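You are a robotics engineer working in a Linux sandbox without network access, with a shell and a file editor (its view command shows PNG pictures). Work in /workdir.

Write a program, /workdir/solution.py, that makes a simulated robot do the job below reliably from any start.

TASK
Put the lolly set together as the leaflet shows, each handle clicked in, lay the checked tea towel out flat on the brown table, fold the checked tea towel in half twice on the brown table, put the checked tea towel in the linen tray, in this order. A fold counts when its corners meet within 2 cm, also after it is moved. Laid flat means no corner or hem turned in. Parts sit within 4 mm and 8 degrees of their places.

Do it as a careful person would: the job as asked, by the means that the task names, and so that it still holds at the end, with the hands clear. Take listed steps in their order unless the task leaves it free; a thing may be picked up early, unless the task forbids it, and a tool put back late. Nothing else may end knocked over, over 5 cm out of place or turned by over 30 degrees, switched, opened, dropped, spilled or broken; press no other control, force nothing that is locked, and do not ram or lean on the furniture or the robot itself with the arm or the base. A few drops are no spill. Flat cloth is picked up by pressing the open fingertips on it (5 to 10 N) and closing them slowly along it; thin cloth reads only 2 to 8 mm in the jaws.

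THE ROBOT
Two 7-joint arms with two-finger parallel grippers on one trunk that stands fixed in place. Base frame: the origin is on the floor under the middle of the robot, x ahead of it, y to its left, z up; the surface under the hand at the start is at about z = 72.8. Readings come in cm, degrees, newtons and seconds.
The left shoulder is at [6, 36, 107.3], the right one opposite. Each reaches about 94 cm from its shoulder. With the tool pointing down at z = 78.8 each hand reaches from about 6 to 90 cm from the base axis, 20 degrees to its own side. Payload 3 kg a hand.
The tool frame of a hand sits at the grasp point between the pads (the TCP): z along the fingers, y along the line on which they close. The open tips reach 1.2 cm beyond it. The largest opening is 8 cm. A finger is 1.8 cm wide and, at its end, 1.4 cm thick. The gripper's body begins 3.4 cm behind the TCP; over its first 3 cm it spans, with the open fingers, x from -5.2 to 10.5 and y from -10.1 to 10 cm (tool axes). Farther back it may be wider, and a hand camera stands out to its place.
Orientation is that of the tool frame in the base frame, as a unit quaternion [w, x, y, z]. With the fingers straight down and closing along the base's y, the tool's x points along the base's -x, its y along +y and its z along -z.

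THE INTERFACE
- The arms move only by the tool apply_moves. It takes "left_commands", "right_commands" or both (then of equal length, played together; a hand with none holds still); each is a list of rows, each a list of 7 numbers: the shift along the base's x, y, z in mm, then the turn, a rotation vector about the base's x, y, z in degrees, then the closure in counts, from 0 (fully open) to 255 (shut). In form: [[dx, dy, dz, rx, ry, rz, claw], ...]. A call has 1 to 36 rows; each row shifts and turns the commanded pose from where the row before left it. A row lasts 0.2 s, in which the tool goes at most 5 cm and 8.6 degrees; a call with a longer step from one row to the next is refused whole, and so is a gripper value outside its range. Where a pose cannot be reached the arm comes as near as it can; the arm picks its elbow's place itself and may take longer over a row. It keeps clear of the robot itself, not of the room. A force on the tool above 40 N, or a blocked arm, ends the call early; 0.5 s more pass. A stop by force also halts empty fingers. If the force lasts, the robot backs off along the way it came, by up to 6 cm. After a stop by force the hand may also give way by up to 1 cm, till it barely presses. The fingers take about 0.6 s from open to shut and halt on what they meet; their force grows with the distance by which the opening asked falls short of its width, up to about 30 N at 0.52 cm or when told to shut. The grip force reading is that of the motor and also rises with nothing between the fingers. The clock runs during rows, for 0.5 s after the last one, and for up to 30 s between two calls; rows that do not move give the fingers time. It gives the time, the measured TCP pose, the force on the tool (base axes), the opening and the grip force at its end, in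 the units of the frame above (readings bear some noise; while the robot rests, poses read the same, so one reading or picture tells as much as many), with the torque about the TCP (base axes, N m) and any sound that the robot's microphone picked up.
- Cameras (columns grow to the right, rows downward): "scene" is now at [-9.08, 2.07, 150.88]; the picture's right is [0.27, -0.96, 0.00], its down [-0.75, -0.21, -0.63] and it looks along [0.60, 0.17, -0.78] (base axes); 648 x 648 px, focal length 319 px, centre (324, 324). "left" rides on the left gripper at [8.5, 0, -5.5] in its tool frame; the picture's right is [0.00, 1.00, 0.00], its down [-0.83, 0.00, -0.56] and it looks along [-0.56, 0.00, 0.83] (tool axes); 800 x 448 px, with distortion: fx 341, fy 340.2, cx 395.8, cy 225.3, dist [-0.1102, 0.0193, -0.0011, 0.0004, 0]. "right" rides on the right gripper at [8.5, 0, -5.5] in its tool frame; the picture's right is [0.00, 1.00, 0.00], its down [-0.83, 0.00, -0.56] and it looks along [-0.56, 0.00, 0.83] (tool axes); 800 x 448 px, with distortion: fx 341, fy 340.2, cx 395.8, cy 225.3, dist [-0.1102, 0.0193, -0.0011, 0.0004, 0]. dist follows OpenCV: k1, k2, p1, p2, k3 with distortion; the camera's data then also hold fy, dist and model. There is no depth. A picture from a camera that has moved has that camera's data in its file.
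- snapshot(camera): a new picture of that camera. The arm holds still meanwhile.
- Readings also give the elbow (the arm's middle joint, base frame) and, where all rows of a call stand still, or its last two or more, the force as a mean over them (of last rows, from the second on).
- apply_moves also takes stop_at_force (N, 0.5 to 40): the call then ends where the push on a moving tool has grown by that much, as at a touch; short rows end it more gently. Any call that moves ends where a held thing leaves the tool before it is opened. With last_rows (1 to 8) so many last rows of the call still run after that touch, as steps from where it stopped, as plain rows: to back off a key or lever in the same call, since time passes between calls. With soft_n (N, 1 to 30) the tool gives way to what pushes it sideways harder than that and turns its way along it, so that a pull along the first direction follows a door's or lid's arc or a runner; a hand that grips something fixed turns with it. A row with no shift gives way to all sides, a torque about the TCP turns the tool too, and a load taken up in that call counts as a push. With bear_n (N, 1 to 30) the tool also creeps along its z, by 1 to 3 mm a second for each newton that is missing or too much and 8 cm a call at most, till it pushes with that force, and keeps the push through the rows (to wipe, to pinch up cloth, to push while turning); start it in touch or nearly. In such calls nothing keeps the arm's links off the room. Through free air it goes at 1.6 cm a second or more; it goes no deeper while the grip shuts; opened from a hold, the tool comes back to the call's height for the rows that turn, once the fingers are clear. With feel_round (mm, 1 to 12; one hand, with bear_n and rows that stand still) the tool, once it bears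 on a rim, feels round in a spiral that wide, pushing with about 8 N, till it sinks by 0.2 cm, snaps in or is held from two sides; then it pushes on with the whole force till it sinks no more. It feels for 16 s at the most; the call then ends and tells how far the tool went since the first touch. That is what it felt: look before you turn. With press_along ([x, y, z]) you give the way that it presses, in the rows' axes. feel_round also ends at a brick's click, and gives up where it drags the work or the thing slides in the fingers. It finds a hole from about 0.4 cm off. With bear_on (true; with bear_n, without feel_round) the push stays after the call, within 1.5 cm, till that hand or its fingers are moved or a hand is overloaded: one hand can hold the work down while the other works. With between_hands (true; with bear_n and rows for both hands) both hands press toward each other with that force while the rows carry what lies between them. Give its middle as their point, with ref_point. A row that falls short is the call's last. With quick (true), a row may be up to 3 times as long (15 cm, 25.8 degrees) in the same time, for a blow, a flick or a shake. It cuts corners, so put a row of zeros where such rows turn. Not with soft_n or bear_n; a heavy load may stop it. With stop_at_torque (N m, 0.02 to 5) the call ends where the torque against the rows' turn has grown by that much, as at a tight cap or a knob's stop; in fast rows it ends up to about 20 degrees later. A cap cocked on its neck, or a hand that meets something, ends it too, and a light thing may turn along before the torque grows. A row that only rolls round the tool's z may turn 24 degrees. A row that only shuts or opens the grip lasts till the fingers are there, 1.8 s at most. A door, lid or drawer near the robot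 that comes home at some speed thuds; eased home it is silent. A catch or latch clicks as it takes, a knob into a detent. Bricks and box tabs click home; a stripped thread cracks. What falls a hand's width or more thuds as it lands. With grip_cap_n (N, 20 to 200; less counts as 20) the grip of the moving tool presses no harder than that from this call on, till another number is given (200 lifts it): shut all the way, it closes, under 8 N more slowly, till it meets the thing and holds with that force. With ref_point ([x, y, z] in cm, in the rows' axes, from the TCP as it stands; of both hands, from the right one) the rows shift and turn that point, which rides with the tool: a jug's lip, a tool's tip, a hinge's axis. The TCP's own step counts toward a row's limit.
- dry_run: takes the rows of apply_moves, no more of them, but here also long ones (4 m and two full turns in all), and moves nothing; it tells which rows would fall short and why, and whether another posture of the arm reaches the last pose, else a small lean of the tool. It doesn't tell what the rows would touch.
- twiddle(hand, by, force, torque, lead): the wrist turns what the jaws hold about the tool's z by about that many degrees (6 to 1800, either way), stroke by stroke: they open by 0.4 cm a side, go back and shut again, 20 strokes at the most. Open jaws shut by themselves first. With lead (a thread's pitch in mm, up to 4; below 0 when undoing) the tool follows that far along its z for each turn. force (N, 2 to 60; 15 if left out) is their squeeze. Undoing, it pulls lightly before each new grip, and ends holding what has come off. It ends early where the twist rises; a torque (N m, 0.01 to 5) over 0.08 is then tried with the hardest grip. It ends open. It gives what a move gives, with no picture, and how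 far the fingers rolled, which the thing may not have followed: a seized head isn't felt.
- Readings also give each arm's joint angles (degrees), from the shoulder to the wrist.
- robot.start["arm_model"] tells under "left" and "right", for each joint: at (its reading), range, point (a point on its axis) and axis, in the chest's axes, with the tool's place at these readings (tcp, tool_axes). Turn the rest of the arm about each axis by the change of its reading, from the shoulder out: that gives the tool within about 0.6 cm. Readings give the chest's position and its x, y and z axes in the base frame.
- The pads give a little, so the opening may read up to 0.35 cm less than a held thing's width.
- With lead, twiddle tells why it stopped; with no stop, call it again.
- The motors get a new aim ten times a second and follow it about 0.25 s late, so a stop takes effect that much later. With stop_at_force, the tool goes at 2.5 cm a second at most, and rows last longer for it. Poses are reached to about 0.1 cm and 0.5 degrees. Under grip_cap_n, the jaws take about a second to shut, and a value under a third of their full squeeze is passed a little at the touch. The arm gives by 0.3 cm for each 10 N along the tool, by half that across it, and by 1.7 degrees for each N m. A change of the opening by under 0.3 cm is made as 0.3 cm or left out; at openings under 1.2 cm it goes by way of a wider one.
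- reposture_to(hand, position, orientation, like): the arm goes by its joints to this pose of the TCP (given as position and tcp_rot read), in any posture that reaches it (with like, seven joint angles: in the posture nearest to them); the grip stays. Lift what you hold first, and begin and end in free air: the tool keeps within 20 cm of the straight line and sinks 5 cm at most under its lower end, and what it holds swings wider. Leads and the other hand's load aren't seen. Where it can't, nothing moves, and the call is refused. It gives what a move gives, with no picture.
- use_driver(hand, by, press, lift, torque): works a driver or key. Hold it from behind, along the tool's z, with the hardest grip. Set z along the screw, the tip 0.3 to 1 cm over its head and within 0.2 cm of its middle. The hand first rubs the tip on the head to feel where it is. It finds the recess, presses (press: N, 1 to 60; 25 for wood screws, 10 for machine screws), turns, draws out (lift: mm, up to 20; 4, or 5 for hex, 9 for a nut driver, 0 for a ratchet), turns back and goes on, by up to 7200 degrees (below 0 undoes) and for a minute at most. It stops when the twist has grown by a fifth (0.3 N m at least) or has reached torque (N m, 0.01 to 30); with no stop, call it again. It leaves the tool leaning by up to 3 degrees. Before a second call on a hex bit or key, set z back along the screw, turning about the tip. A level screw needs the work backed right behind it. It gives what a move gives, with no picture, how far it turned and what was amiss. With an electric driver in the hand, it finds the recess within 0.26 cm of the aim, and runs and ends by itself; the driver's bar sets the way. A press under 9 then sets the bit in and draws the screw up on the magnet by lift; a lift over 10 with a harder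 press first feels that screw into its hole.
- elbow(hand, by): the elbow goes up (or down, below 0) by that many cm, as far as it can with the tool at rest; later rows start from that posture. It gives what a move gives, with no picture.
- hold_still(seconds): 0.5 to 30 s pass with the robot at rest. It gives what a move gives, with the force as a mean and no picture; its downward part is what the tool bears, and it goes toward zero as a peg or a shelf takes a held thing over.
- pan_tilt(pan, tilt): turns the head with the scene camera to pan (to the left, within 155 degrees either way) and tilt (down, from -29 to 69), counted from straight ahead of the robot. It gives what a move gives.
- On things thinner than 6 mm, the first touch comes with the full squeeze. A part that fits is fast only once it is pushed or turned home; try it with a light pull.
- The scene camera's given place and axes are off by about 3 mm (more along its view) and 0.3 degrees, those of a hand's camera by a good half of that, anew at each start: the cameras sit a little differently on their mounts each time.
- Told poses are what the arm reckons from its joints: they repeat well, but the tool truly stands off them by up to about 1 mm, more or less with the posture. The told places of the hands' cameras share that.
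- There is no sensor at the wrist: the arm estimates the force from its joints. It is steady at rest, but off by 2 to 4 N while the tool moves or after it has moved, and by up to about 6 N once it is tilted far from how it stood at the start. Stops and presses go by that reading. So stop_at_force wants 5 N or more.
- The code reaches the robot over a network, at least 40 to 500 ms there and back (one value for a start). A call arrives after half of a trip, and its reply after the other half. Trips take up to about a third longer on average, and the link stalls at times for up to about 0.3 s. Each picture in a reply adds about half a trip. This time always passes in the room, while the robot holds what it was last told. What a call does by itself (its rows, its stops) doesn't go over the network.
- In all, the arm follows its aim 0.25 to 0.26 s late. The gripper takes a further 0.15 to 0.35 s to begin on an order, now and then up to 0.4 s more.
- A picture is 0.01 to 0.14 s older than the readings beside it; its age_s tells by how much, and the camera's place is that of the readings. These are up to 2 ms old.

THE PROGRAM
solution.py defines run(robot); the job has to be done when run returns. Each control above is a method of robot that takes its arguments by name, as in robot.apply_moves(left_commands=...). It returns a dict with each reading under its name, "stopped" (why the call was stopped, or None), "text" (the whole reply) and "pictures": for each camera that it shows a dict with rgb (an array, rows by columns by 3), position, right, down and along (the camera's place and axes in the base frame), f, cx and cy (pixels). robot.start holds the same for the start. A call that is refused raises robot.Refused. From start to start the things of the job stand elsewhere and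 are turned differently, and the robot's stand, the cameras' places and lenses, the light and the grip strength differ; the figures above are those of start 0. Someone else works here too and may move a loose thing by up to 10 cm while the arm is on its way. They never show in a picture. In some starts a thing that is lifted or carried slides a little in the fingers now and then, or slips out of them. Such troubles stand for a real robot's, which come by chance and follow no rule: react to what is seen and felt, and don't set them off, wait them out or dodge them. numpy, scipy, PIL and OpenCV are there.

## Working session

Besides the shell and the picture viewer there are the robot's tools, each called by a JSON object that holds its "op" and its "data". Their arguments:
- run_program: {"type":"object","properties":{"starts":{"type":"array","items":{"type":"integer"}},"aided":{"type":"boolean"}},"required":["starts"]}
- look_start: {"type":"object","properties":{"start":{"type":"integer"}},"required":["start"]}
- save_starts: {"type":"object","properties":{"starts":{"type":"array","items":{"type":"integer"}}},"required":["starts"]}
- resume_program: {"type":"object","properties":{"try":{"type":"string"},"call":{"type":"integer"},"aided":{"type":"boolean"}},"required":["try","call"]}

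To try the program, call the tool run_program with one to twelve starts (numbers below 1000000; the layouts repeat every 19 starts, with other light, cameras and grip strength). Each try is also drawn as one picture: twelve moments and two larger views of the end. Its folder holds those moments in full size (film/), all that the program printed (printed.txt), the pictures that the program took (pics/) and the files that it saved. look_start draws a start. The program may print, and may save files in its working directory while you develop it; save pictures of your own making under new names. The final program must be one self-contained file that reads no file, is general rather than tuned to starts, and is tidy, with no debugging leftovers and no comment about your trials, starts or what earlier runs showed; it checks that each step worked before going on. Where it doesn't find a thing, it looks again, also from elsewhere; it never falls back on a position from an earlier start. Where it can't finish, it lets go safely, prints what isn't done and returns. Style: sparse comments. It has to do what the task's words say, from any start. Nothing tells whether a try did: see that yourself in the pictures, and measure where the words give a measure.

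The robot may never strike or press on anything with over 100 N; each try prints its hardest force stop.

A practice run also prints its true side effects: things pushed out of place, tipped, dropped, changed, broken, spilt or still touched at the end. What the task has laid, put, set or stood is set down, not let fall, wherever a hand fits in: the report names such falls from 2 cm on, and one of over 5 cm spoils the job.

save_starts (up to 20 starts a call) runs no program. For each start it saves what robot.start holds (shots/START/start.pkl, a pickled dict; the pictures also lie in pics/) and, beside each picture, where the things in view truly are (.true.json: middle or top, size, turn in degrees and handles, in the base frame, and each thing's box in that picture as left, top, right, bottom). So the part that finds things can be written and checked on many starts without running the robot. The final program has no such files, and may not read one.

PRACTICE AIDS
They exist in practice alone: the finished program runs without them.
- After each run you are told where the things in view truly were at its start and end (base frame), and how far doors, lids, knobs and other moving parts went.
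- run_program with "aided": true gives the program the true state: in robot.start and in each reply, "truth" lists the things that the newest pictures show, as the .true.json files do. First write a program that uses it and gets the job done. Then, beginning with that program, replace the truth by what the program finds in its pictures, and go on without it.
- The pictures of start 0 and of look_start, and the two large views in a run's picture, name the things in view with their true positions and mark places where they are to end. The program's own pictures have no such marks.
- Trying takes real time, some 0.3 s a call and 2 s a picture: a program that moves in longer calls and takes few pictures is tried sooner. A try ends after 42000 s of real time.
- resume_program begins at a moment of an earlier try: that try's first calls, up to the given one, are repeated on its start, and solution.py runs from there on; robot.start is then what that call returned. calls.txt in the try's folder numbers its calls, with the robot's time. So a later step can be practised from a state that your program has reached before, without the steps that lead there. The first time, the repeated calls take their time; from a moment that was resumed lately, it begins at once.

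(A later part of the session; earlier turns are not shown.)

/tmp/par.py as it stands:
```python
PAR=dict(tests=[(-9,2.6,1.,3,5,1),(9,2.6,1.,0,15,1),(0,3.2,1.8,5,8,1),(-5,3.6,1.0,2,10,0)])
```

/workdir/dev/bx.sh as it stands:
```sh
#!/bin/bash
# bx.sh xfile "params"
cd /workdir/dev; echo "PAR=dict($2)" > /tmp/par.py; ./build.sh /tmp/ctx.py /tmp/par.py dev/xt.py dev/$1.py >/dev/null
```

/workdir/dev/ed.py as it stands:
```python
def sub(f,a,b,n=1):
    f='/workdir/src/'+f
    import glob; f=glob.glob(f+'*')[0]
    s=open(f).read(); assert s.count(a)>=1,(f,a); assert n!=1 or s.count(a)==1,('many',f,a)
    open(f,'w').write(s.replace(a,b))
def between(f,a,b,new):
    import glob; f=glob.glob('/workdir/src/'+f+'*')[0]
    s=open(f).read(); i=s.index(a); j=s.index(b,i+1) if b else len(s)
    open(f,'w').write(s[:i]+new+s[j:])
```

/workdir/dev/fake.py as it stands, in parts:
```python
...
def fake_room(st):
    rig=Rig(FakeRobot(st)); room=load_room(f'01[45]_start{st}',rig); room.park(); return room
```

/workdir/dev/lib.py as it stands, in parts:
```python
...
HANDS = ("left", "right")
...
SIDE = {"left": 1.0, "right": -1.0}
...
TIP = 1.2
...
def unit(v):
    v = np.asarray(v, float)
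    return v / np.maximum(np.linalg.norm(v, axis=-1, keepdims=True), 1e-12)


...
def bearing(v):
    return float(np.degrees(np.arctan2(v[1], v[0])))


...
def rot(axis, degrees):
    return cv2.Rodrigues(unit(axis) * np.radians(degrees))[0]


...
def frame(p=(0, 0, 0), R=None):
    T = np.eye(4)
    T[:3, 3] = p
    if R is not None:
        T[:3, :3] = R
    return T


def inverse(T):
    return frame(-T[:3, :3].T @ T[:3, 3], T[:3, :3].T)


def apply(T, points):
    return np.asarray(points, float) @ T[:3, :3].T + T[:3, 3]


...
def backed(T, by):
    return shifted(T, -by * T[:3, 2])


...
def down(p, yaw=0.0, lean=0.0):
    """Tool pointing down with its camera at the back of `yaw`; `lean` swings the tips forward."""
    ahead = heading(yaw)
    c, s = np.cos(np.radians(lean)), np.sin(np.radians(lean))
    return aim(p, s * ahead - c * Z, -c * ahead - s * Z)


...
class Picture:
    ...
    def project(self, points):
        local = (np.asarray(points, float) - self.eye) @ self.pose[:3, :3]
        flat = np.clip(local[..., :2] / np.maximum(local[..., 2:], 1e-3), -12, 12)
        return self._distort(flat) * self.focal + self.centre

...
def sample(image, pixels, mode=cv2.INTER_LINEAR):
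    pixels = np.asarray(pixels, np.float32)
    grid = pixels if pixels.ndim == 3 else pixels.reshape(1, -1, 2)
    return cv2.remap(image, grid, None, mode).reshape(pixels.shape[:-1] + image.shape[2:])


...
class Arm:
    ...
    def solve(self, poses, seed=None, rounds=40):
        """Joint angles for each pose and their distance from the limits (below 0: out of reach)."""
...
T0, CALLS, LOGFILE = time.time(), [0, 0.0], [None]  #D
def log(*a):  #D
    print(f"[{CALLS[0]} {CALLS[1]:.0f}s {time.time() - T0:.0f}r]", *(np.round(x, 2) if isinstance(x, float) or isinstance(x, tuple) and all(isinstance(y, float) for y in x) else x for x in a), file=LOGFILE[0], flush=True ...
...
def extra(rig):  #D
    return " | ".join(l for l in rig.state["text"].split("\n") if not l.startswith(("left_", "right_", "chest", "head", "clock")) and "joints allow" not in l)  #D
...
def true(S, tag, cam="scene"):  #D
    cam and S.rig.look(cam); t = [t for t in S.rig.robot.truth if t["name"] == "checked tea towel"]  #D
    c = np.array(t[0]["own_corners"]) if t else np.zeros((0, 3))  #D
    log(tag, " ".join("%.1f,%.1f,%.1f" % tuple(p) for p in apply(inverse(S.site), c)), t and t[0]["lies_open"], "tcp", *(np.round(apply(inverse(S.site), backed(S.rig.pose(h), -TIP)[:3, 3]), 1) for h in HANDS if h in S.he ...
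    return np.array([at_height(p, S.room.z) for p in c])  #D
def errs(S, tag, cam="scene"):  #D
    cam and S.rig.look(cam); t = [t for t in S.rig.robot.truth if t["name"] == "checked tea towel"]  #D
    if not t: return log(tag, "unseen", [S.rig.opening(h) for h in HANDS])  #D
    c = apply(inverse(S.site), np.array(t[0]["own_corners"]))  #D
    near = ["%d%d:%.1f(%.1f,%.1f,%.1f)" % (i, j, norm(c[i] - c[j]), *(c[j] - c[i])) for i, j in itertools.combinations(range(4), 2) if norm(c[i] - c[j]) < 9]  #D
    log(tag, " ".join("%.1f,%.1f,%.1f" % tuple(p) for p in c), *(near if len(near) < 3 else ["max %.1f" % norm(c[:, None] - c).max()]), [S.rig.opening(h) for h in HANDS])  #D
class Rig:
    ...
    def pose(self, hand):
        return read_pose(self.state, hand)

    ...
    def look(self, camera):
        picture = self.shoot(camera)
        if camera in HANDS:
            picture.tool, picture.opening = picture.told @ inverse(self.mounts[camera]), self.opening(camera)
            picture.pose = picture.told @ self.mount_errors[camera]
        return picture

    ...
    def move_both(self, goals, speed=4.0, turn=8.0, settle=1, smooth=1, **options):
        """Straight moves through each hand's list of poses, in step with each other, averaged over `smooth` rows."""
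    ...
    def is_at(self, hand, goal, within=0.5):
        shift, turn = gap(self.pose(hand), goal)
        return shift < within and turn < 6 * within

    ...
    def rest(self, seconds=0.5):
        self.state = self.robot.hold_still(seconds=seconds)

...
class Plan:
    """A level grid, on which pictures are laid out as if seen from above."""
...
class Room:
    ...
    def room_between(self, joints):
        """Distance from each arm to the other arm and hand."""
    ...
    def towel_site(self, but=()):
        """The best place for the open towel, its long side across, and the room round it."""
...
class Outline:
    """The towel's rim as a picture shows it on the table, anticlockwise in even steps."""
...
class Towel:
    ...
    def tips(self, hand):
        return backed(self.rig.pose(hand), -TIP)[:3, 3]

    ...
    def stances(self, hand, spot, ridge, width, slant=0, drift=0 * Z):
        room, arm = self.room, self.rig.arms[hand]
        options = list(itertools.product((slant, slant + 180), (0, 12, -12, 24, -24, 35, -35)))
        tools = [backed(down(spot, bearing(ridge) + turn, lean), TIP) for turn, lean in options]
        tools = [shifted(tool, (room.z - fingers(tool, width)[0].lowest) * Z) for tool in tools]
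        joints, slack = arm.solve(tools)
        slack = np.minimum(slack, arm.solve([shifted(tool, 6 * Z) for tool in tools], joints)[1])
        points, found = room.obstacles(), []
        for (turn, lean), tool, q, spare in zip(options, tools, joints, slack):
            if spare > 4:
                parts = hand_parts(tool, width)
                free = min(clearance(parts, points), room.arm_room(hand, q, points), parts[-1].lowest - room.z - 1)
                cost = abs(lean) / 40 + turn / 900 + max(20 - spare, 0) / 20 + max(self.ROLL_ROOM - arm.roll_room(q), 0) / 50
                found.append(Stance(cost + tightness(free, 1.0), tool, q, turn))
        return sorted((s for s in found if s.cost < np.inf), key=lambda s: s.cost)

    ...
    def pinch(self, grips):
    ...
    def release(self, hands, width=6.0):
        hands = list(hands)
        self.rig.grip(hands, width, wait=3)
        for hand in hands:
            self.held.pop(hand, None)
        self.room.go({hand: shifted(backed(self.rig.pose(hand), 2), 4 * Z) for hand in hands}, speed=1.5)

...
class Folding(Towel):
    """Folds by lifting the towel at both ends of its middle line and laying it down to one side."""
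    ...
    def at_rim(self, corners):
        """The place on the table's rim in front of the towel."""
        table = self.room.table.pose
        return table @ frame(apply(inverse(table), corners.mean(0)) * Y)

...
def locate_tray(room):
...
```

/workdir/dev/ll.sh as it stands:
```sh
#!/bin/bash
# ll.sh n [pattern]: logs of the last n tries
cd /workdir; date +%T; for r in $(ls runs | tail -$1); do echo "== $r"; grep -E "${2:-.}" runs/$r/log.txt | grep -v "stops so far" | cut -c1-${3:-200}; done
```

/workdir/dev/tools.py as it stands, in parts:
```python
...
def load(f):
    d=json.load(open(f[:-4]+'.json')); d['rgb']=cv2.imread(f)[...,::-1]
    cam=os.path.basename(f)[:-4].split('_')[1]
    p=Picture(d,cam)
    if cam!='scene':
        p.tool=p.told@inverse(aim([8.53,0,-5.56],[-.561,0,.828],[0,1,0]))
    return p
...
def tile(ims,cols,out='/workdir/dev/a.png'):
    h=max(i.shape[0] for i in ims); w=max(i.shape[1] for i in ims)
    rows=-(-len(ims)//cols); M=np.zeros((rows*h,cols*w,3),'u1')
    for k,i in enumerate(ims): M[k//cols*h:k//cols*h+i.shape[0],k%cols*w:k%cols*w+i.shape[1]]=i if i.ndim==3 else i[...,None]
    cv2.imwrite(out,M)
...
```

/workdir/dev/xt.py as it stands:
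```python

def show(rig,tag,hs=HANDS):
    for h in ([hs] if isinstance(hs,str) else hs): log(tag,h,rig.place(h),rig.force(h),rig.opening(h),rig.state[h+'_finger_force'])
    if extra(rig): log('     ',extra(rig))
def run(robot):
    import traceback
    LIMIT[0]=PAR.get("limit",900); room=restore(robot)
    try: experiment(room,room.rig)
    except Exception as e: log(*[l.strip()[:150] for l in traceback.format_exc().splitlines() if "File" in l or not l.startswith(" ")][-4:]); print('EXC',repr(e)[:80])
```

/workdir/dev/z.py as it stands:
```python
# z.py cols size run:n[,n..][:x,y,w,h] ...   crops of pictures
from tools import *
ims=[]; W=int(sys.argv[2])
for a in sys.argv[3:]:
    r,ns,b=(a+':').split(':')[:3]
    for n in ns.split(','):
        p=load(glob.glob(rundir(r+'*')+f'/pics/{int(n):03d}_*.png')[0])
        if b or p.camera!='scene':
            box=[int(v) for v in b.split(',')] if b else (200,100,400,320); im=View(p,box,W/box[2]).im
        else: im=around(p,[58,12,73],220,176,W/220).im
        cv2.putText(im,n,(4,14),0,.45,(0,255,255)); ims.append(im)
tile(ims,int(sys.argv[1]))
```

```bash
cd /workdir/dev; ./ll.sh 1 . 170; r=$(ls ../runs | tail -1); python3 z.py 4 330 $r:$(ls ../runs/$r/pics | grep left.png | tail -4 | cut -d_ -f1 | paste -sd,):150,60,500,388
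```

```text
10:03:05
== 076_start13
[6 1135s 6r] tray shares [0.   0.94]
[6 1135s 6r] tray [48.91 42.14 73.14] -83.72 [(None, -174.0)]
[7 1135s 7r] start 13.4,22.5,0.2 -19.2,8.5,0.1 -19.6,7.7,0.2 13.3,21.9,-0.0 0.52 tcp
[14 1153s 33r] (-9, 2.6, 1.0, 3, 5, 1) z -0.11 -0.03 tipdir 0.05 0.29 0.26 
[18 1159s 44r] start 11.6,23.1,0.2 -18.7,12.6,-0.0 -20.3,9.4,0.2 12.9,22.0,-0.0 0.5 tcp
[25 1173s 70r] (9, 2.6, 1.0, 0, 15, 1) z 0.14 0.26 tipdir 0.00 0.78 0.21 
[29 1179s 81r] start 11.6,24.4,-0.0 -18.6,13.1,-0.0 -19.7,9.9,-0.0 13.8,21.4,-0.0 0.52 tcp
[37 1195s 113r] (0, 3.2, 1.8, 5, 8, 1) z -0.12 -0.28 tipdir 0.08 0.23 0.18 
[41 1200s 128r] start 11.4,24.4,-0.0 -18.5,14.2,-0.0 -19.5,10.1,0.2 13.5,21.3,-0.0 0.52 tcp
[48 1220s 187r] (-5, 3.6, 1.0, 2, 10, 0) z -0.01 -0.09 tipdir 0.03 0.49 0.26 
```

View /workdir/dev/a.png

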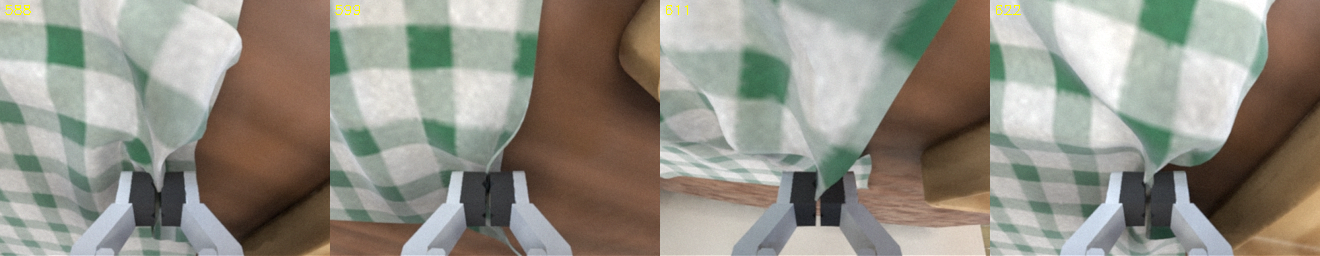

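```bash
cd /workdir/dev; cat m15.py | head -30; cat par.sh; cat fake.py | head -60; grep -n "def find_table" -A32 ../src/16_world.py
```

```text
from fake import *
lib.LOGFILE[0]=open('/dev/null','w')
lib.tell=lib.true=lib.errs=lambda *a:None
class O:
    def __init__(s,*a): pass
    def corner_like(s,tip,inward,w): return Corner(tip,inward,90)
    def span(s,c,d): return c.tip+d*c.inward,5
    def square(s,t,i): return t
    def reach(s,t,i): return 0
lib.Outline=O
def pr(s,h,g,*a): s.move(h,g); return False
Rig.probe=pr
lib.locate_tray=lambda room:room.park()
for st in map(int,sys.argv[1:]):
    t0=time.time()
    room=fake_room(st); room.loose=[]; rig=room.rig; rig.robot.floor={h:.2 for h in HANDS}
    if room.towel_site()[1]<2: room.stand=None
    room.tray=Thing(TRAY_WALLS,room.tray.pose); home=room.tray.pose
    S=Folding(room); out=[]
    lib.log=lambda *a: setattr(lib,'LAST',a) or out.append(' '.join(str(np.round(x,1) if not isinstance(x,(str,list)) else x) for x in a)) if a[0] in('berth','PARK escape') or a[0]=='fold options' and min(a[1],default=9e9)>1e9 else None
    pinch=S.pinch; carry=S.carry
    rb=lambda:room.room_between({x:rig.joints(x) for x in HANDS})
    ln=lambda:'/'.join(f'{angle_between(rig.pose(h)[:3,2],-Z):.0f}' for h in HANDS)
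    def p2(g):
        pinch(g); out.append(f'P{[S.held[h] for h in HANDS]}{ln()}<{rb():.0f}>')
    def c2(*a,**k):
        carry(*a,**k); out.append((ln() if ln()!='0/0' else '')+(f'<{rb():.0f}>' if rb()<4 else '.'))
    S.pinch=p2; S.carry=c2
    try:
        c,_=Spreading(room).measure(apply(S.site,CORNERS))
#!/bin/bash
export OMP_NUM_THREADS=1; cd /workdir/dev
timeout 550 python3 $1 0 1 2 3 4 5 6 7 8 9 > /tmp/o1 2>&1 &
timeout 550 python3 $1 10 11 12 13 14 15 16 17 18 > /tmp/o2 2>&1; wait; cat /tmp/o1 /tmp/o2 | cut -c1-260
from tools import *
import lib
class FakeRobot:
    class Refused(Exception): pass
    def __init__(s,st):
        s.start=pickle.load(open(f'/workdir/shots/{st}/start.pkl','rb')); s.arms={h:Arm(s.start,h) for h in HANDS}
        s.q={h:np.array(s.start[h+'_joint angles']) for h in HANDS}; s.T={h:read_pose(s.start,h) for h in HANDS}; s.w={h:8 for h in HANDS}; s.t=0; s.floor={h:0 for h in HANDS}; s.rep=0
    def snapshot(s,camera): return s.start
    def reply(s):
        r=dict(stopped=None,text='',clock=s.t); lib.CALLS[1]=s.t
        for h in HANDS:
            x,y,z,w=Rotation.from_matrix(s.T[h][:3,:3]).as_quat()
            r.update({h+'_position':s.T[h][:3,3],h+'_tcp_rot':[w,x,y,z],h+'_gripper_width':max(s.w[h],s.floor[h]),h+'_wrist_force':[0,0,0],h+'_finger_force':20,h+'_joint angles':s.q[h]})
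        return r
    def apply_moves(s,**k):
        for h in HANDS:
            for r in k.get(h+'_commands',[]):
                n=len(k[h+'_commands'])
                s.T[h]=frame(s.T[h][:3,3]+np.array(r[:3])/10,cv2.Rodrigues(np.radians(r[3:6]))[0]@s.T[h][:3,:3]); s.w[h]=8*(1-r[6]/255)
                q,sl=s.arms[h].solve(s.T[h],s.q[h],rounds=8); s.q[h]=q[0]
        s.t+=.2*n+.8; return s.reply()
    def reposture_to(s,hand,position,orientation,like):
        s.q[hand]=np.array(like); s.t+=3; s.rep+=1; return s.reply()
    def hold_still(s,seconds): return s.reply()
def fake_room(st):
    rig=Rig(FakeRobot(st)); room=load_room(f'01[45]_start{st}',rig); room.park(); return room
48:def find_table(picture, z):
49-    """The rectangle of the table's size that has its colour inside and the clearest edges."""
50-    a, b, light = tints(picture.rgb)
51-    looks = np.dstack([4 * a, 4 * b, np.log(light + 6)])
52-    ahead = Plan(frame(z * Z), (45, 85), (-40, 40), 1.0)
53-    brown = ahead.lay(picture, looks)[ahead.lay(picture, colour_map(picture, "brown")) > 0.5]
54-    if not len(brown):
55-        return None
56-    off = (cv2.blur(looks, (3, 3)) - np.median(brown, 0)) * np.float32([1, 1, 0.5])
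57-    looks = np.dstack([looks, ramp(norm(off) + np.abs(off[..., 0] - off[..., 1]), 0.9, 0.4)])
58-    found = []
59-    for turn in np.arange(-24, 24.1, 0.75):
60-        plan = Plan(frame(z * Z, rot(Z, turn)), (5, 140), (-110, 110), 0.5)
61-        laid = plan.lay(picture, looks)
62-        score = 2 * cv2.blur(laid[..., 3], (140, 256))
63-        for axis, length, half in ((1, 256, 70), (0, 140, 128)):
64-            smooth = cv2.blur(laid, (1, 25) if axis else (25, 1))
65-            step = np.tanh(norm((np.roll(smooth, 2, axis) - np.roll(smooth, -2, axis))[..., :3]) / 0.6)
66-            for side in (-1, 1):
67-                edge = ndimage.uniform_filter1d(step * np.roll(smooth[..., 3], 3 * side, axis), length, 1 - axis)
68-                score += np.roll(edge, -side * half, axis)
69-        score = score[134:-134, 76:-76]
70-        row, column = np.unravel_index(score.argmax(), score.shape)
71-        found.append((score.max(), turn, plan.place([column + 7.5, row + 134])))
72-    score, turn, front = max(found, key=lambda f: f[0])
73-    return Thing(TABLE, frame(front, rot(Z, turn))) if score > 1.6 else None
74-
75-
76-def find_tray(picture, table, expected=None):
77-    plan = Plan(table.pose, (0, 70), (-68, 68), 0.5)
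78-    wood = cv2.GaussianBlur(plan.lay(picture, colour_map(picture, "wood"), 2.5), (0, 0), 1.5) > 0.35
79-    wood = largest(morph(ndimage.binary_fill_holes(wood), cv2.MORPH_OPEN, 3), wood)
80-    trays = [Thing(TRAY, expected.pose)] if expected else []
```

```bash
cd /workdir; ls runs/075_start13/film; python3 -c "
from PIL import Image
im=Image.open('runs/075_start13/film.png'); print(im.size); w,h=im.size; im.crop((0,int(h*.55),w,h)).resize((1200,int(1200*h*.45/w))).save('dev/a.png')"
```

```text
00_973s.png
01_1025s.png
02_1081s.png
03_1128s.png
04_1128s.png
05_1136s.png
06_1136s.png
07_1136s.png
08_1171s.png
09_1184s.png
10_1190s.png
11_1200s.png
(1280, 1000)
```

View /workdir/dev/a.png

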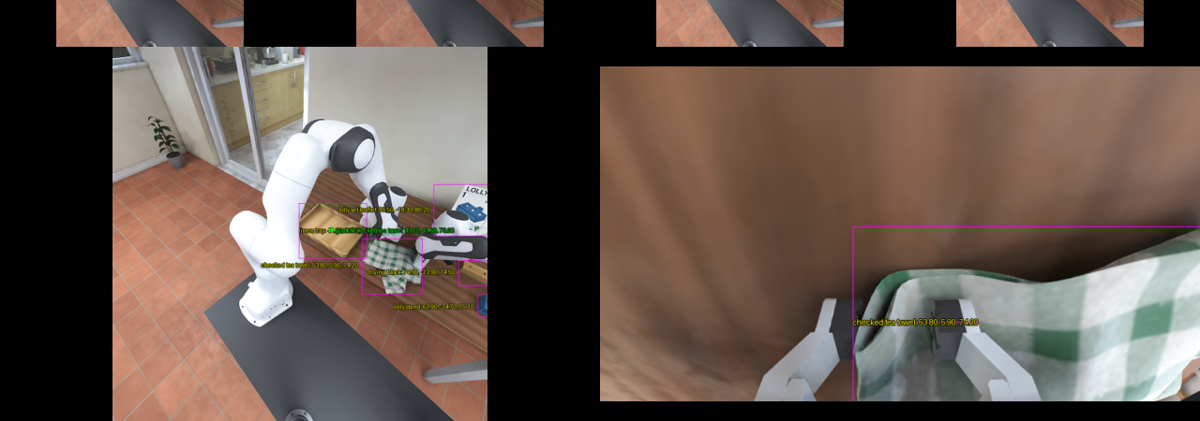

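```bash
cd /workdir/dev; cat > m19.py <<'E'
from fake import *
lib.LOGFILE[0]=open('/dev/null','w')
for st in map(int,sys.argv[1:]):
    room=fake_room(st); room.loose=[]; rig=room.rig; T=room.table.pose@frame(-1.8*X); y0=apply(inverse(T),[0,0,0])[1]
    out=f'{st} rim {-apply(inverse(T),[0,0,0])[0]:.0f} yaw {bearing(T[:3,0]):.0f} y0 {y0:.0f} site {apply(inverse(T),room.towel_site()[0][:3,3])[1]:.0f}|'
    for lean in (40,50,60):
        row=[]
        for c in (-16,-8,0,8,16):
            sl=[];J={}
            for h in HANDS:
                tool=T@frame([-.5,y0+c+SIDE[h]*10.5,.8],rot(Y,-lean)@down([0,0,0],-90*SIDE[h])[:3,:3])
                q,s=rig.arms[h].solve(tool); sl.append(s[0]); J[h]=q[0]
            row.append(f'{max(min(sl),-9):.0f}')
        out+=' '.join(row)+'|'
    print(out,tool[:3,2].round(1))
    if st==13: print(rig.arms['left'].low,rig.arms['left'].high)
E
./par.sh m19.py
```

```text
0 rim 35 yaw 11 y0 -11 site 4|-9 19 17 8 -9|-9 19 16 7 -9|-9 21 17 8 -6| [ 0.8  0.2 -0.5]
1 rim 40 yaw -9 y0 -10 site 3|-9 14 22 19 -9|-9 12 20 -9 -9|-9 11 20 -9 -9| [ 0.9 -0.1 -0.5]
2 rim 34 yaw 1 y0 -2 site -1|-9 16 23 15 -9|-9 14 21 12 -9|-9 13 21 12 -9| [ 0.9  0.  -0.5]
3 rim 35 yaw 10 y0 1 site 2|-9 19 18 -9 -9|-9 20 17 -9 -9|-9 21 18 8 -4| [ 0.9  0.2 -0.5]
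4 rim 33 yaw -12 y0 -14 site 9|-9 6 15 20 -9|-9 6 15 21 -9|-8 7 16 19 -9| [ 0.8 -0.2 -0.5]
5 rim 29 yaw -11 y0 -10 site 12|-9 4 13 18 -9|-9 4 13 16 -9|-7 7 15 15 -9| [ 0.8 -0.2 -0.5]
6 rim 33 yaw 12 y0 -11 site 1|-9 21 14 4 -9|-9 -9 13 4 -9|-9 -9 15 5 -9| [ 0.8  0.2 -0.5]
7 rim 40 yaw -10 y0 2 site 1|3 14 22 -9 -9|5 12 20 -9 -9|4 11 20 -9 -9| [ 0.9 -0.1 -0.5]
8 rim 33 yaw -1 y0 3 site 9|-9 14 23 -9 -9|-9 12 21 -9 -9|-6 12 21 -3 -8| [ 0.9 -0.  -0.5]
9 rim 25 yaw -1 y0 4 site -0|-9 8 17 8 -9|-9 8 17 8 -9|-3 9 19 10 -3| [ 0.9 -0.  -0.5]
10 rim 38 yaw 15 y0 -11 site 5|-9 18 16 8 -9|-9 16 15 6 -9|-9 17 16 7 -8| [ 0.8  0.2 -0.5]
11 rim 33 yaw 13 y0 -3 site -4|-9 20 12 3 -9|-9 21 12 3 -9|-9 19 13 4 -9| [ 0.8  0.2 -0.5]
12 rim 43 yaw -12 y0 -2 site -1|-9 15 23 19 -9|-9 12 21 -9 -9|-9 11 20 -9 -9| [ 0.8 -0.2 -0.5]
13 rim 39 yaw 6 y0 -8 site -3|-9 19 24 16 -9|-9 19 22 14 -9|-9 22 22 13 -9| [ 0.9  0.1 -0.5]
[-164.  -99. -164.    6. -164.  -33. -209.] [164.  99. 164. 174. 164. 179. 119.]
14 rim 40 yaw -11 y0 1 site 10|-9 12 21 -9 -9|-9 10 19 17 -9|-9 10 19 18 5| [ 0.8 -0.2 -0.5]
15 rim 39 yaw -13 y0 -11 site 1|-9 11 19 18 -9|-9 9 18 16 -9|-8 9 18 18 -9| [ 0.8 -0.2 -0.5]
16 rim 37 yaw -14 y0 -21 site 2|-9 8 17 18 -9|-9 7 16 17 -9|-5 8 17 19 -9| [ 0.8 -0.2 -0.5]
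17 rim 37 yaw 8 y0 -12 site -1|-9 19 21 12 -9|-9 19 19 10 -9|-9 21 19 10 -7| [ 0.9  0.1 -0.5]
18 rim 39 yaw -10 y0 5 site 10|4 12 20 19 -9|2 9 18 18 -9|-8 9 18 19 -9| [ 0.9 -0.2 -0.5]
```

```bash
cd /workdir/dev; cat > m19.py <<'E'
from fake import *
lib.LOGFILE[0]=open('/dev/null','w')
for st in map(int,sys.argv[1:]):
    if st not in (0,5,9,11,12,16): continue
    room=fake_room(st); room.loose=[]; rig=room.rig; T=room.table.pose@frame(-1.8*X); y0=apply(inverse(T),[15,0,0])[1]
    print(st)
    for a,z in ((-4,0),(0,20),(-5,38),(-5,30),(27,15),(20,15),(10,6),(4,1)):
        row=[]
        for lean in (0,20,45):
            sl=[];J={}
            for h in HANDS:
                tool=backed(T@frame([a,y0+SIDE[h]*10.5,z],rot(Y,-lean)@down([0,0,0],-90*SIDE[h])[:3,:3]),TIP)
                q,s=rig.arms[h].solve(tool); sl.append(s[0]); J[h]=q[0]
            row.append(f'{max(min(sl),-9):.0f}<{room.room_between(J):.0f}>')
        print((a,z),*row,end='|')
    print(J)
E
./par.sh m19.py; python3 - <<'E'
from tools import *
ims=[]
for st in (5,9,13):
    p=load(f'/workdir/shots/{st}/pics/000_scene.png'); plan=Plan(frame(74*Z),(-10,50),(-50,50),.25)
    im=np.ascontiguousarray(sample(p.rgb,p.project(plan.points)).transpose(1,0,2)[::-1,::-1,::-1])
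    for x in (10,15,20,25,30): cv2.putText(im,f'-{x}',(190,int((50-x)*4)+4),0,.35,(0,255,255))
    ims.append(im)
tile(ims,3)
E
```

```text
0
(-4, 0) 10<7> 21<7> 17<2>|(0, 20) 10<7> 4<7> 3<7>|(-5, 38) 23<7> 16<7> 9<7>|(-5, 30) 13<7> 7<7> 2<7>|(27, 15) 49<7> 39<7> 17<7>|(20, 15) 37<7> 29<7> 31<7>|(10, 6) 22<7> 26<7> 23<7>|(4, 1) 17<7> 18<7> 21<4>|{'left': array([  45.62,   23.31,   -0.56,  152.63, -1
5
(-4, 0) 5<7> 17<5> 16<0>|(0, 20) 4<7> -4<7> -2<7>|(-5, 38) 19<7> 15<7> 6<7>|(-5, 30) 9<7> 5<7> -3<7>|(27, 15) 38<7> 29<7> 31<7>|(20, 15) 27<7> 20<7> 21<7>|(10, 6) 14<7> 20<7> 16<6>|(4, 1) 10<7> 13<7> 17<2>|{'left': array([  52.31,   24.81,    0.58,  148.9 , -1
9
(-4, 0) 6<7> 18<3> 16<-0>|(0, 20) 4<7> -5<6> -4<6>|(-5, 38) 19<7> 13<7> 8<7>|(-5, 30) 9<7> 3<7> 0<7>|(27, 15) 41<7> 32<7> 35<7>|(20, 15) 29<7> 23<7> 24<7>|(10, 6) 16<7> 22<7> 18<5>|(4, 1) 12<7> 23<7> 18<1>|{'left': array([  62.35,   23.43,   -0.82,  155.69, -1
11
(-4, 0) 6<7> 16<7> 15<2>|(0, 20) 7<7> 1<7> 0<7>|(-5, 38) 23<7> 17<7> 9<7>|(-5, 30) 12<7> 7<7> 4<7>|(27, 15) 42<7> 33<7> 17<7>|(20, 15) 31<7> 23<7> 25<7>|(10, 6) 17<7> 21<7> 18<7>|(4, 1) 12<7> 18<7> 17<4>|{'left': array([  50.02,   19.5 ,   -0.85,  156.65, -113
12
(-4, 0) 17<7> 17<7> 21<3>|(0, 20) 19<7> 11<7> 10<7>|(-5, 38) 29<7> 20<7> 11<7>|(-5, 30) 20<7> 11<7> 5<7>|(27, 15) 42<7> 50<7> 24<7>|(20, 15) 49<7> 39<7> 41<7>|(10, 6) 33<7> 33<7> 31<7>|(4, 1) 26<7> 17<7> 25<5>|{'left': array([  37.56,   32.81,    1.77,  129.02
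16
(-4, 0) 10<7> 11<7> 18<2>|(0, 20) 10<7> 3<7> 3<7>|(-5, 38) 22<7> 15<7> 9<7>|(-5, 30) 12<7> 6<7> 2<7>|(27, 15) 49<7> 39<7> 18<7>|(20, 15) 36<7> 29<7> 12<7>|(10, 6) 22<7> 27<7> 23<7>|(4, 1) 18<7> 19<7> 22<4>|{'left': array([  43.45,   31.06,    1.11,  135.82, -1
```

View /workdir/dev/a.png

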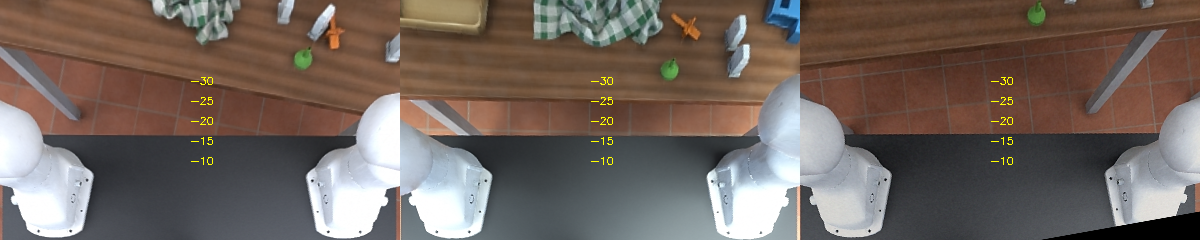

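```bash
cd /workdir; for r in 068 069 070; do echo == $r; sed 's/^\[\([0-9]*\)[^]]*\] /\1 /' runs/${r}_start13/log.txt | cut -c1-130 | head -20; ls runs/${r}_start13/pics | grep right.png | cut -d_ -f1 | paste -sd,; done
```

```text
== 068
3 [-16.67  -8.73  18.55]
6 up -12.2,-11.4,4.2 -14.8,-10.8,3.8 -14.9,-11.9,3.8 -12.1,-11.1,4.0 max 2.9
8 fast -8.2,-10.3,-0.0 -10.4,-11.3,-0.0 -11.3,-12.0,-0.0 -7.4,-9.9,-0.0 max 4.4
11 up -11.1,-11.2,0.7 -11.6,-10.9,0.6 -11.8,-12.0,0.4 -10.5,-11.0,0.7 max 1.6
13 low -7.1,-10.4,-0.0 -8.9,-11.5,-0.0 -10.3,-12.1,-0.0 -6.1,-9.6,-0.0 max 4.9
16 up -14.3,-11.2,3.9 -14.7,-10.7,4.0 -14.9,-11.9,3.7 -12.9,-11.1,4.0 max 2.2
18 mid -8.3,-11.2,-0.0 -9.2,-11.5,0.2 -10.8,-12.4,-0.0 -7.1,-11.0,-0.0 max 3.9
21  loose 1.5 -8.5,-11.0,-0.0 -9.6,-11.4,-0.0 -11.3,-12.1,-0.0 -7.3,-10.9,-0.0 max 4.1
23   regrip [0.34, 0.55]
27 up -14.0,-10.2,2.8 -14.6,-10.4,4.0 -15.1,-11.8,3.9 -13.4,-10.8,3.7 max 2.2
29 mid -9.8,-10.4,-0.0 -10.1,-10.7,0.1 -11.0,-11.9,-0.0 -7.7,-10.8,-0.0 max 3.4
32  loose 2.5 -10.0,-10.1,-0.0 -10.5,-10.4,-0.0 -11.3,-11.5,-0.0 -7.9,-10.6,-0.0 max 3.5
34   regrip [0.83, 0.52]
38 up -12.2,-12.1,3.7 -13.3,-10.3,4.6 -13.6,-11.0,4.4 -11.3,-11.9,4.4 max 2.5
590,593,601,604
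== 069
3 [-26.58 -10.26  17.51]
6 up -12.1,-10.3,2.0 -15.1,-10.8,3.5 -15.2,-11.6,3.5 -12.0,-11.2,3.4 max 3.7
8 fast -12.2,-10.5,-0.0 -11.7,-11.2,0.1 -11.8,-11.7,0.2 -10.5,-11.3,-0.0 max 1.9
11 up -12.3,-10.5,-0.0 -13.0,-10.9,0.4 -13.1,-11.6,0.2 -9.8,-11.3,-0.0 max 3.4
13 low -11.5,-10.4,-0.0 -10.7,-11.1,0.1 -10.8,-11.7,0.2 -9.5,-11.2,-0.0 max 2.2
16 up -12.6,-10.5,1.9 -15.1,-11.0,3.7 -15.2,-11.6,3.5 -12.6,-11.4,3.4 max 3.3
18 mid -10.5,-11.3,-0.0 -10.7,-11.7,-0.0 -11.2,-12.0,0.1 -7.8,-11.9,-0.0 max 3.3
21  loose 1.5 -10.5,-11.3,-0.0 -10.7,-11.7,-0.0 -11.3,-12.0,0.1 -7.8,-11.9,-0.0 max 3.4
23   regrip [0.47, 1.38]
27 up -14.3,-10.7,2.5 -15.6,-11.1,3.8 -15.8,-11.7,3.7 -13.8,-11.3,3.8 max 2.1
29 mid -12.0,-10.8,-0.0 -11.4,-11.4,0.1 -11.5,-11.9,0.3 -9.0,-11.5,-0.0 max 3.1
32  loose 2.5 -12.2,-10.7,-0.0 -11.6,-11.3,0.1 -11.6,-11.8,0.3 -9.1,-11.4,-0.0 max 3.2
34   regrip [0.47, 1.27]
38 up -12.3,-10.8,3.2 -13.4,-11.0,4.5 -13.5,-11.7,4.5 -12.0,-11.4,4.8 max 2.0
590,593,601,604
== 070
4 flat 18.0,-10.7,0.1 -17.5,-10.5,-0.0 -18.2,-11.0,-0.0 17.6,-11.1,0.2 03:0.6(-0.5,-0.5,0.1) 12:0.8(-0.6,-0.4,0.0)
6 hover inner 35.58 outer 35.78 | far 0.45 near -0.65 | lat -0.46 -0.43 [8.01, 7.98] 4.94
12 pressed inner 35.58 outer 35.78 | far 0.45 near -0.65 | lat -0.46 -0.43 [8.01, 7.98] 0.33
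14 to 7  inner 34.58 outer 34.68 | far 0.55 near -0.65 | lat -0.44 -0.43 [6.94, 6.92] 0.3
16 to 5  inner 32.46 outer 32.47 | far 0.54 near -0.55 | lat -0.35 -0.44 [4.86, 4.99] 0.29
18 to 3  inner 30.56 outer 30.66 | far 0.55 near -0.65 | lat -0.44 -0.43 [2.86, 2.91] 0.3
20 to 2  inner 29.56 outer 29.65 | far 0.55 near -0.64 | lat -0.44 -0.34 [1.87, 1.9] 0.29
22 to 1.3  inner 29.26 outer 29.25 | far 0.55 near -0.54 | lat -0.44 -0.35 [1.3, 1.56] 0.31
24 to 0  inner 29.36 outer 29.36 | far 0.55 near -0.55 | lat -0.44 -0.44 [0.44, 1.33] 0.31
27 up -24.6,-10.4,1.3 -27.9,-10.9,2.9 -28.1,-11.6,2.8 -24.4,-11.2,2.7 max 4.0
27   force [ 2.1 -1.4  0.9] [-0.2  1.5 -0.2] [0.44, 1.3] 17.5
30 down -11.3,-11.2,-0.0 -10.5,-11.4,0.2 -10.6,-11.9,0.3 -9.6,-12.1,-0.0 max 1.9
557,563,565,567,569,571,573,575
```

```bash
cd /workdir/dev; python3 z.py 3 420 070:565,567,569,571,573,575:180,150,440,280
```

```text
(no output)
```

View /workdir/dev/a.png

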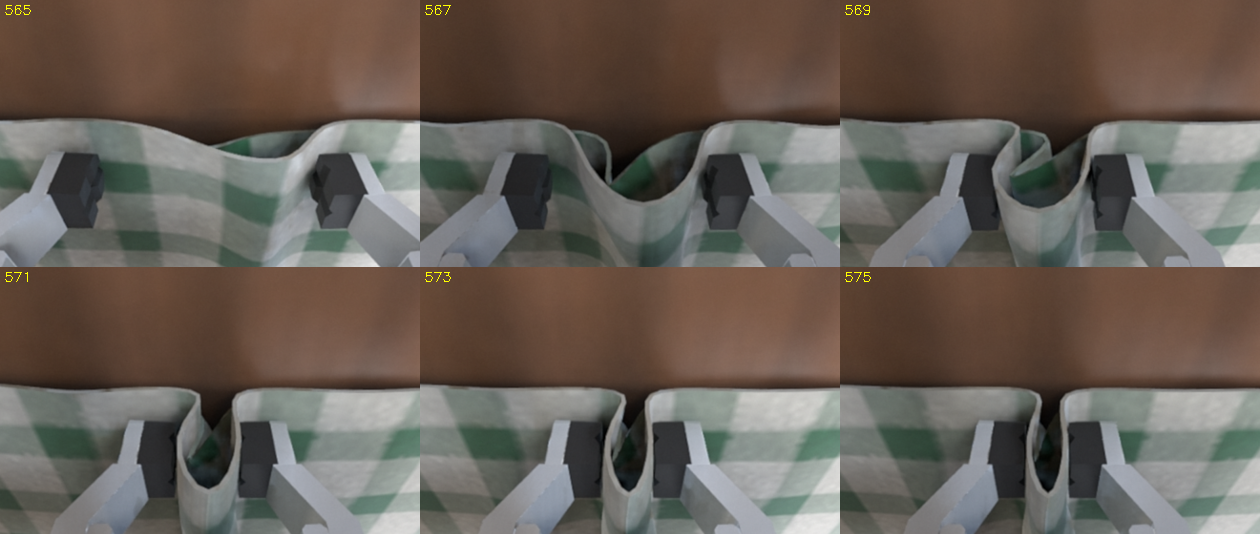

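```bash
cd /workdir/dev; cat > e.py <<'E'
from ed import *
sub('32','''        tools = [backed(down(spot, bearing(ridge) + turn, lean), TIP) for turn, lean in options]''',
'''        tools = [backed(frame(spot, rot(np.cross(ridge, Z), slant / 30)) @ down(0 * Z, bearing(ridge) + turn, lean), TIP) for turn, lean in options]''')
E
python3 e.py; cat > xu.py <<'E'
def half_corners(S):
    c=true(S,'start'); a,b=(c[0]+c[3])/2,(c[1]+c[2])/2; n=np.cross(Z,unit(b-a)); o=Outline(S.room,S.rig.look('scene'))
    n*=np.sign((o.points.mean(0)-a)@n); return a,b,n
def edge(p,n,d,e=1.0): return (p+(d-e)/2*n,n,d+e,90,(d+e)/2*n)
def raw(S,place,half,*stops,**k):
    g={h:[backed(place@frame([a,SIDE[h]*(half+1.5*np.sin(np.radians(phi))*(S.held[h]%180>0)),z],rot(X,-SIDE[h]*phi*(S.held[h]%180>0)))@down(0*Z,-90*SIDE[h]+S.held[h]),TIP) for a,z,phi in stops] for h in HANDS}
    st=S.rig.move_both(g,**k)
    if st or not all(S.rig.is_at(h,g[h][-1]) for h in g): log('SHORT',extra(S.rig)[:200])
E
cat > x23b.py <<'E'
def experiment(room,rig):
    locate_tray(room); S=Folding(room); a,b,n=half_corners(S); P=dict(d=2.8,off=0.,w=8.,phi=50); P.update(PAR); log(P)
    t=unit(a-b); m=(a+b)/2+P['off']*t
    grips={'left':edge(m,n,P['d']),'right':(m+24.2*n,-n,P['w']) if P['w']>0 else edge(m+25.9*n,-n,-P['w'])}
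    S.pinch(grips); errs(S,'pinched','left'); rig.look('right')
    place,half=S.between({h:S.tips(h) for h in HANDS}); rim=S.at_rim(np.array([m+12.8*n])); phi=P['phi']
    raw(S,place,half,(0,4,10),(0,10,phi),speed=1.5,smooth=2); errs(S,'raised','left')
    raw(S,place,half,(0,20,phi),speed=2,smooth=2); raw(S,rim,half,(4,20,phi),speed=2,smooth=2); rig.rest(2); errs(S,'up','right'); rig.look('left'); rig.look('scene')
    raw(S,rim,half,(12,11,phi),(19,5,20),(24,1,0),speed=3.0,smooth=2); errs(S,'plain','left')
    raw(S,rim,half,(22,5,20),(18,11,phi),(8,21,phi),(-6,21,phi),speed=2.0,smooth=3); rig.rest(2); errs(S,'up')
    raw(S,rim,half,(-6,11,phi),(17,9,phi),(24,1,0),speed=1.6,smooth=2); errs(S,'rim')
    S.release(HANDS,4); errs(S,'released','left'); rig.look('right')
E
cat xu.py x23b.py > x23.py; cat > last.sh <<'E'
#!/bin/bash
# last.sh n cols size [box]: the last n hand pictures of the latest try
cd /workdir/dev; r=$(ls ../runs | tail -1); python3 z.py $2 $3 $r:$(ls ../runs/$r/pics | grep -E "(${5:-left|right}).png" | cut -d_ -f1 | sort -n | tail -$1 | paste -sd,):${4:-100,0,600,448}
E
chmod +x last.sh; ./bx.sh x23 "w=-2.8"
```

```text
(no output)
```

{"op": "resume_program", "data": {"try": "074_start13", "call": 512, "aided": true}}

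```text
start 13: the program ran to its end; ended at 1199 s after 37 calls; force stops 0; side effects: none; picture: runs/077_start13/film.png
truly, at the start (base frame, cm): lolly stand middle [63.2, -24.7, 75.1], turned -84.0 degrees; filling funnel middle [46.2, -9.8, 75.7], turned -95.0 degrees; lolly mould middle [55.9, -9.8, 76.6], turned -90.0 degrees; lolly mould middle [51.9, -18.6, 76.6], turned -96.0 degrees; lolly mould middle [50.9, -37.4, 76.6], turned -78.0 degrees; lolly handle middle [54.1, 0.1, 74.6], turned 65.0 degrees; lolly handle middle [62.6, -42.0, 74.6], turned 114.0 degrees; lolly handle middle [68.7, -7.9, 74.6], turned 146.0 degrees; checked tea towel middle [65.1, 17.1, 75.1], its own corners [[56.9, 12.7, 73.1], [64.3, 4.2, 74.3], [75.3, 28.1, 73.1], [60.7, 28.8, 73.2]], 25% lying open; brown table top [74.2, 15.3, 73.0], turned -84.0 degrees; tray top [60.6, 60.0, 73.6], turned -95.0 degrees; drying block middle [75.0, -23.3, 74.5], turned -84.0 degrees; lolly set leaflet middle [95.6, -16.6, 86.2], turned -72.0 degrees
truly, at the end (base frame, cm): lolly stand middle [62.9, -34.7, 75.1], turned -84.0 degrees; checked tea towel middle [54.6, 4.2, 73.6], its own corners [[50.4, 21.7, 73.1], [46.2, 21.7, 73.1], [37.7, -5.4, 72.0], [39.2, -6.6, 73.0]], 37% lying open; brown table top [74.2, 15.3, 73.0], turned -84.0 degrees; tray top [49.1, 41.6, 73.6], turned -174.0 degrees; linen tray middle [49.1, 41.6, 74.7], turned -174.0 degrees; drying block middle [74.9, -23.9, 74.5], turned -84.0 degrees; lolly set leaflet middle [95.5, -18.3, 86.2], turned -71.0 degrees
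```

```bash
cd /workdir/dev; ./ll.sh 1 . 170 | grep -v tray; ./last.sh 8 4 330
```

```text
10:11:00
== 077_start13
[7 1135s 8r] start 13.4,22.5,0.2 -19.2,8.5,0.1 -19.6,7.7,0.2 13.3,21.9,-0.0 0.52 tcp
[8 1135s 9r] {'d': 2.8, 'off': 0.0, 'w': -2.8, 'phi': 50}
[16 1160s 52r] pinch left right w [3.8 3.8] touch [-0.12 -0.  ] lean [(3, 90), (3, 90)] [0.18, 0.21]
[17 1160s 53r] pinched 12.6,22.2,0.1 -18.5,8.8,0.1 -19.1,8.0,0.2 12.6,21.7,-0.0 03:0.5(0.0,-0.5,-0.1) 12:1.0(-0.6,-0.8,0.1) [0.18, 0.21]
[20 1163s 65r] raised 10.2,19.8,-0.0 -14.4,10.2,-0.0 -18.0,5.7,0.5 13.3,19.0,-0.0 03:3.2(3.1,-0.8,0.0) 12:5.8(-3.5,-4.5,0.5) [0.18, 0.21]
[24 1172s 92r] up -17.6,15.7,4.2 -19.2,16.1,4.7 -21.4,-9.4,0.4 -4.7,-3.9,-0.0 01:1.7(-1.6,0.3,0.5) [0.18, 0.21]
[28 1177s 110r] plain -11.5,15.9,-0.0 -15.9,15.5,-0.0 -21.4,-9.1,0.4 -2.9,-3.2,-0.1 01:4.4(-4.4,-0.4,0.0) [0.18, 0.21]
[31 1186s 142r] up -29.3,17.1,5.0 -29.5,16.7,5.7 -29.0,-9.5,-5.0 -17.2,-4.3,-0.0 01:0.8(-0.2,-0.4,0.7) [0.18, 0.21]
[33 1193s 171r] rim -13.1,16.4,-0.0 -17.2,17.2,-0.0 -29.8,-8.2,-1.0 -28.5,-9.7,-0.1 01:4.1(-4.0,0.7,0.0) 23:2.2(1.3,-1.5,0.9) [0.18, 0.21]
[36 1198s 184r] released -13.0,16.5,-0.0 -17.2,17.2,-0.0 -29.8,-8.3,-1.1 -28.5,-9.7,-0.1 01:4.2(-4.1,0.7,0.0) 23:2.2(1.3,-1.4,1.0) [3.98, 4.0]
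```

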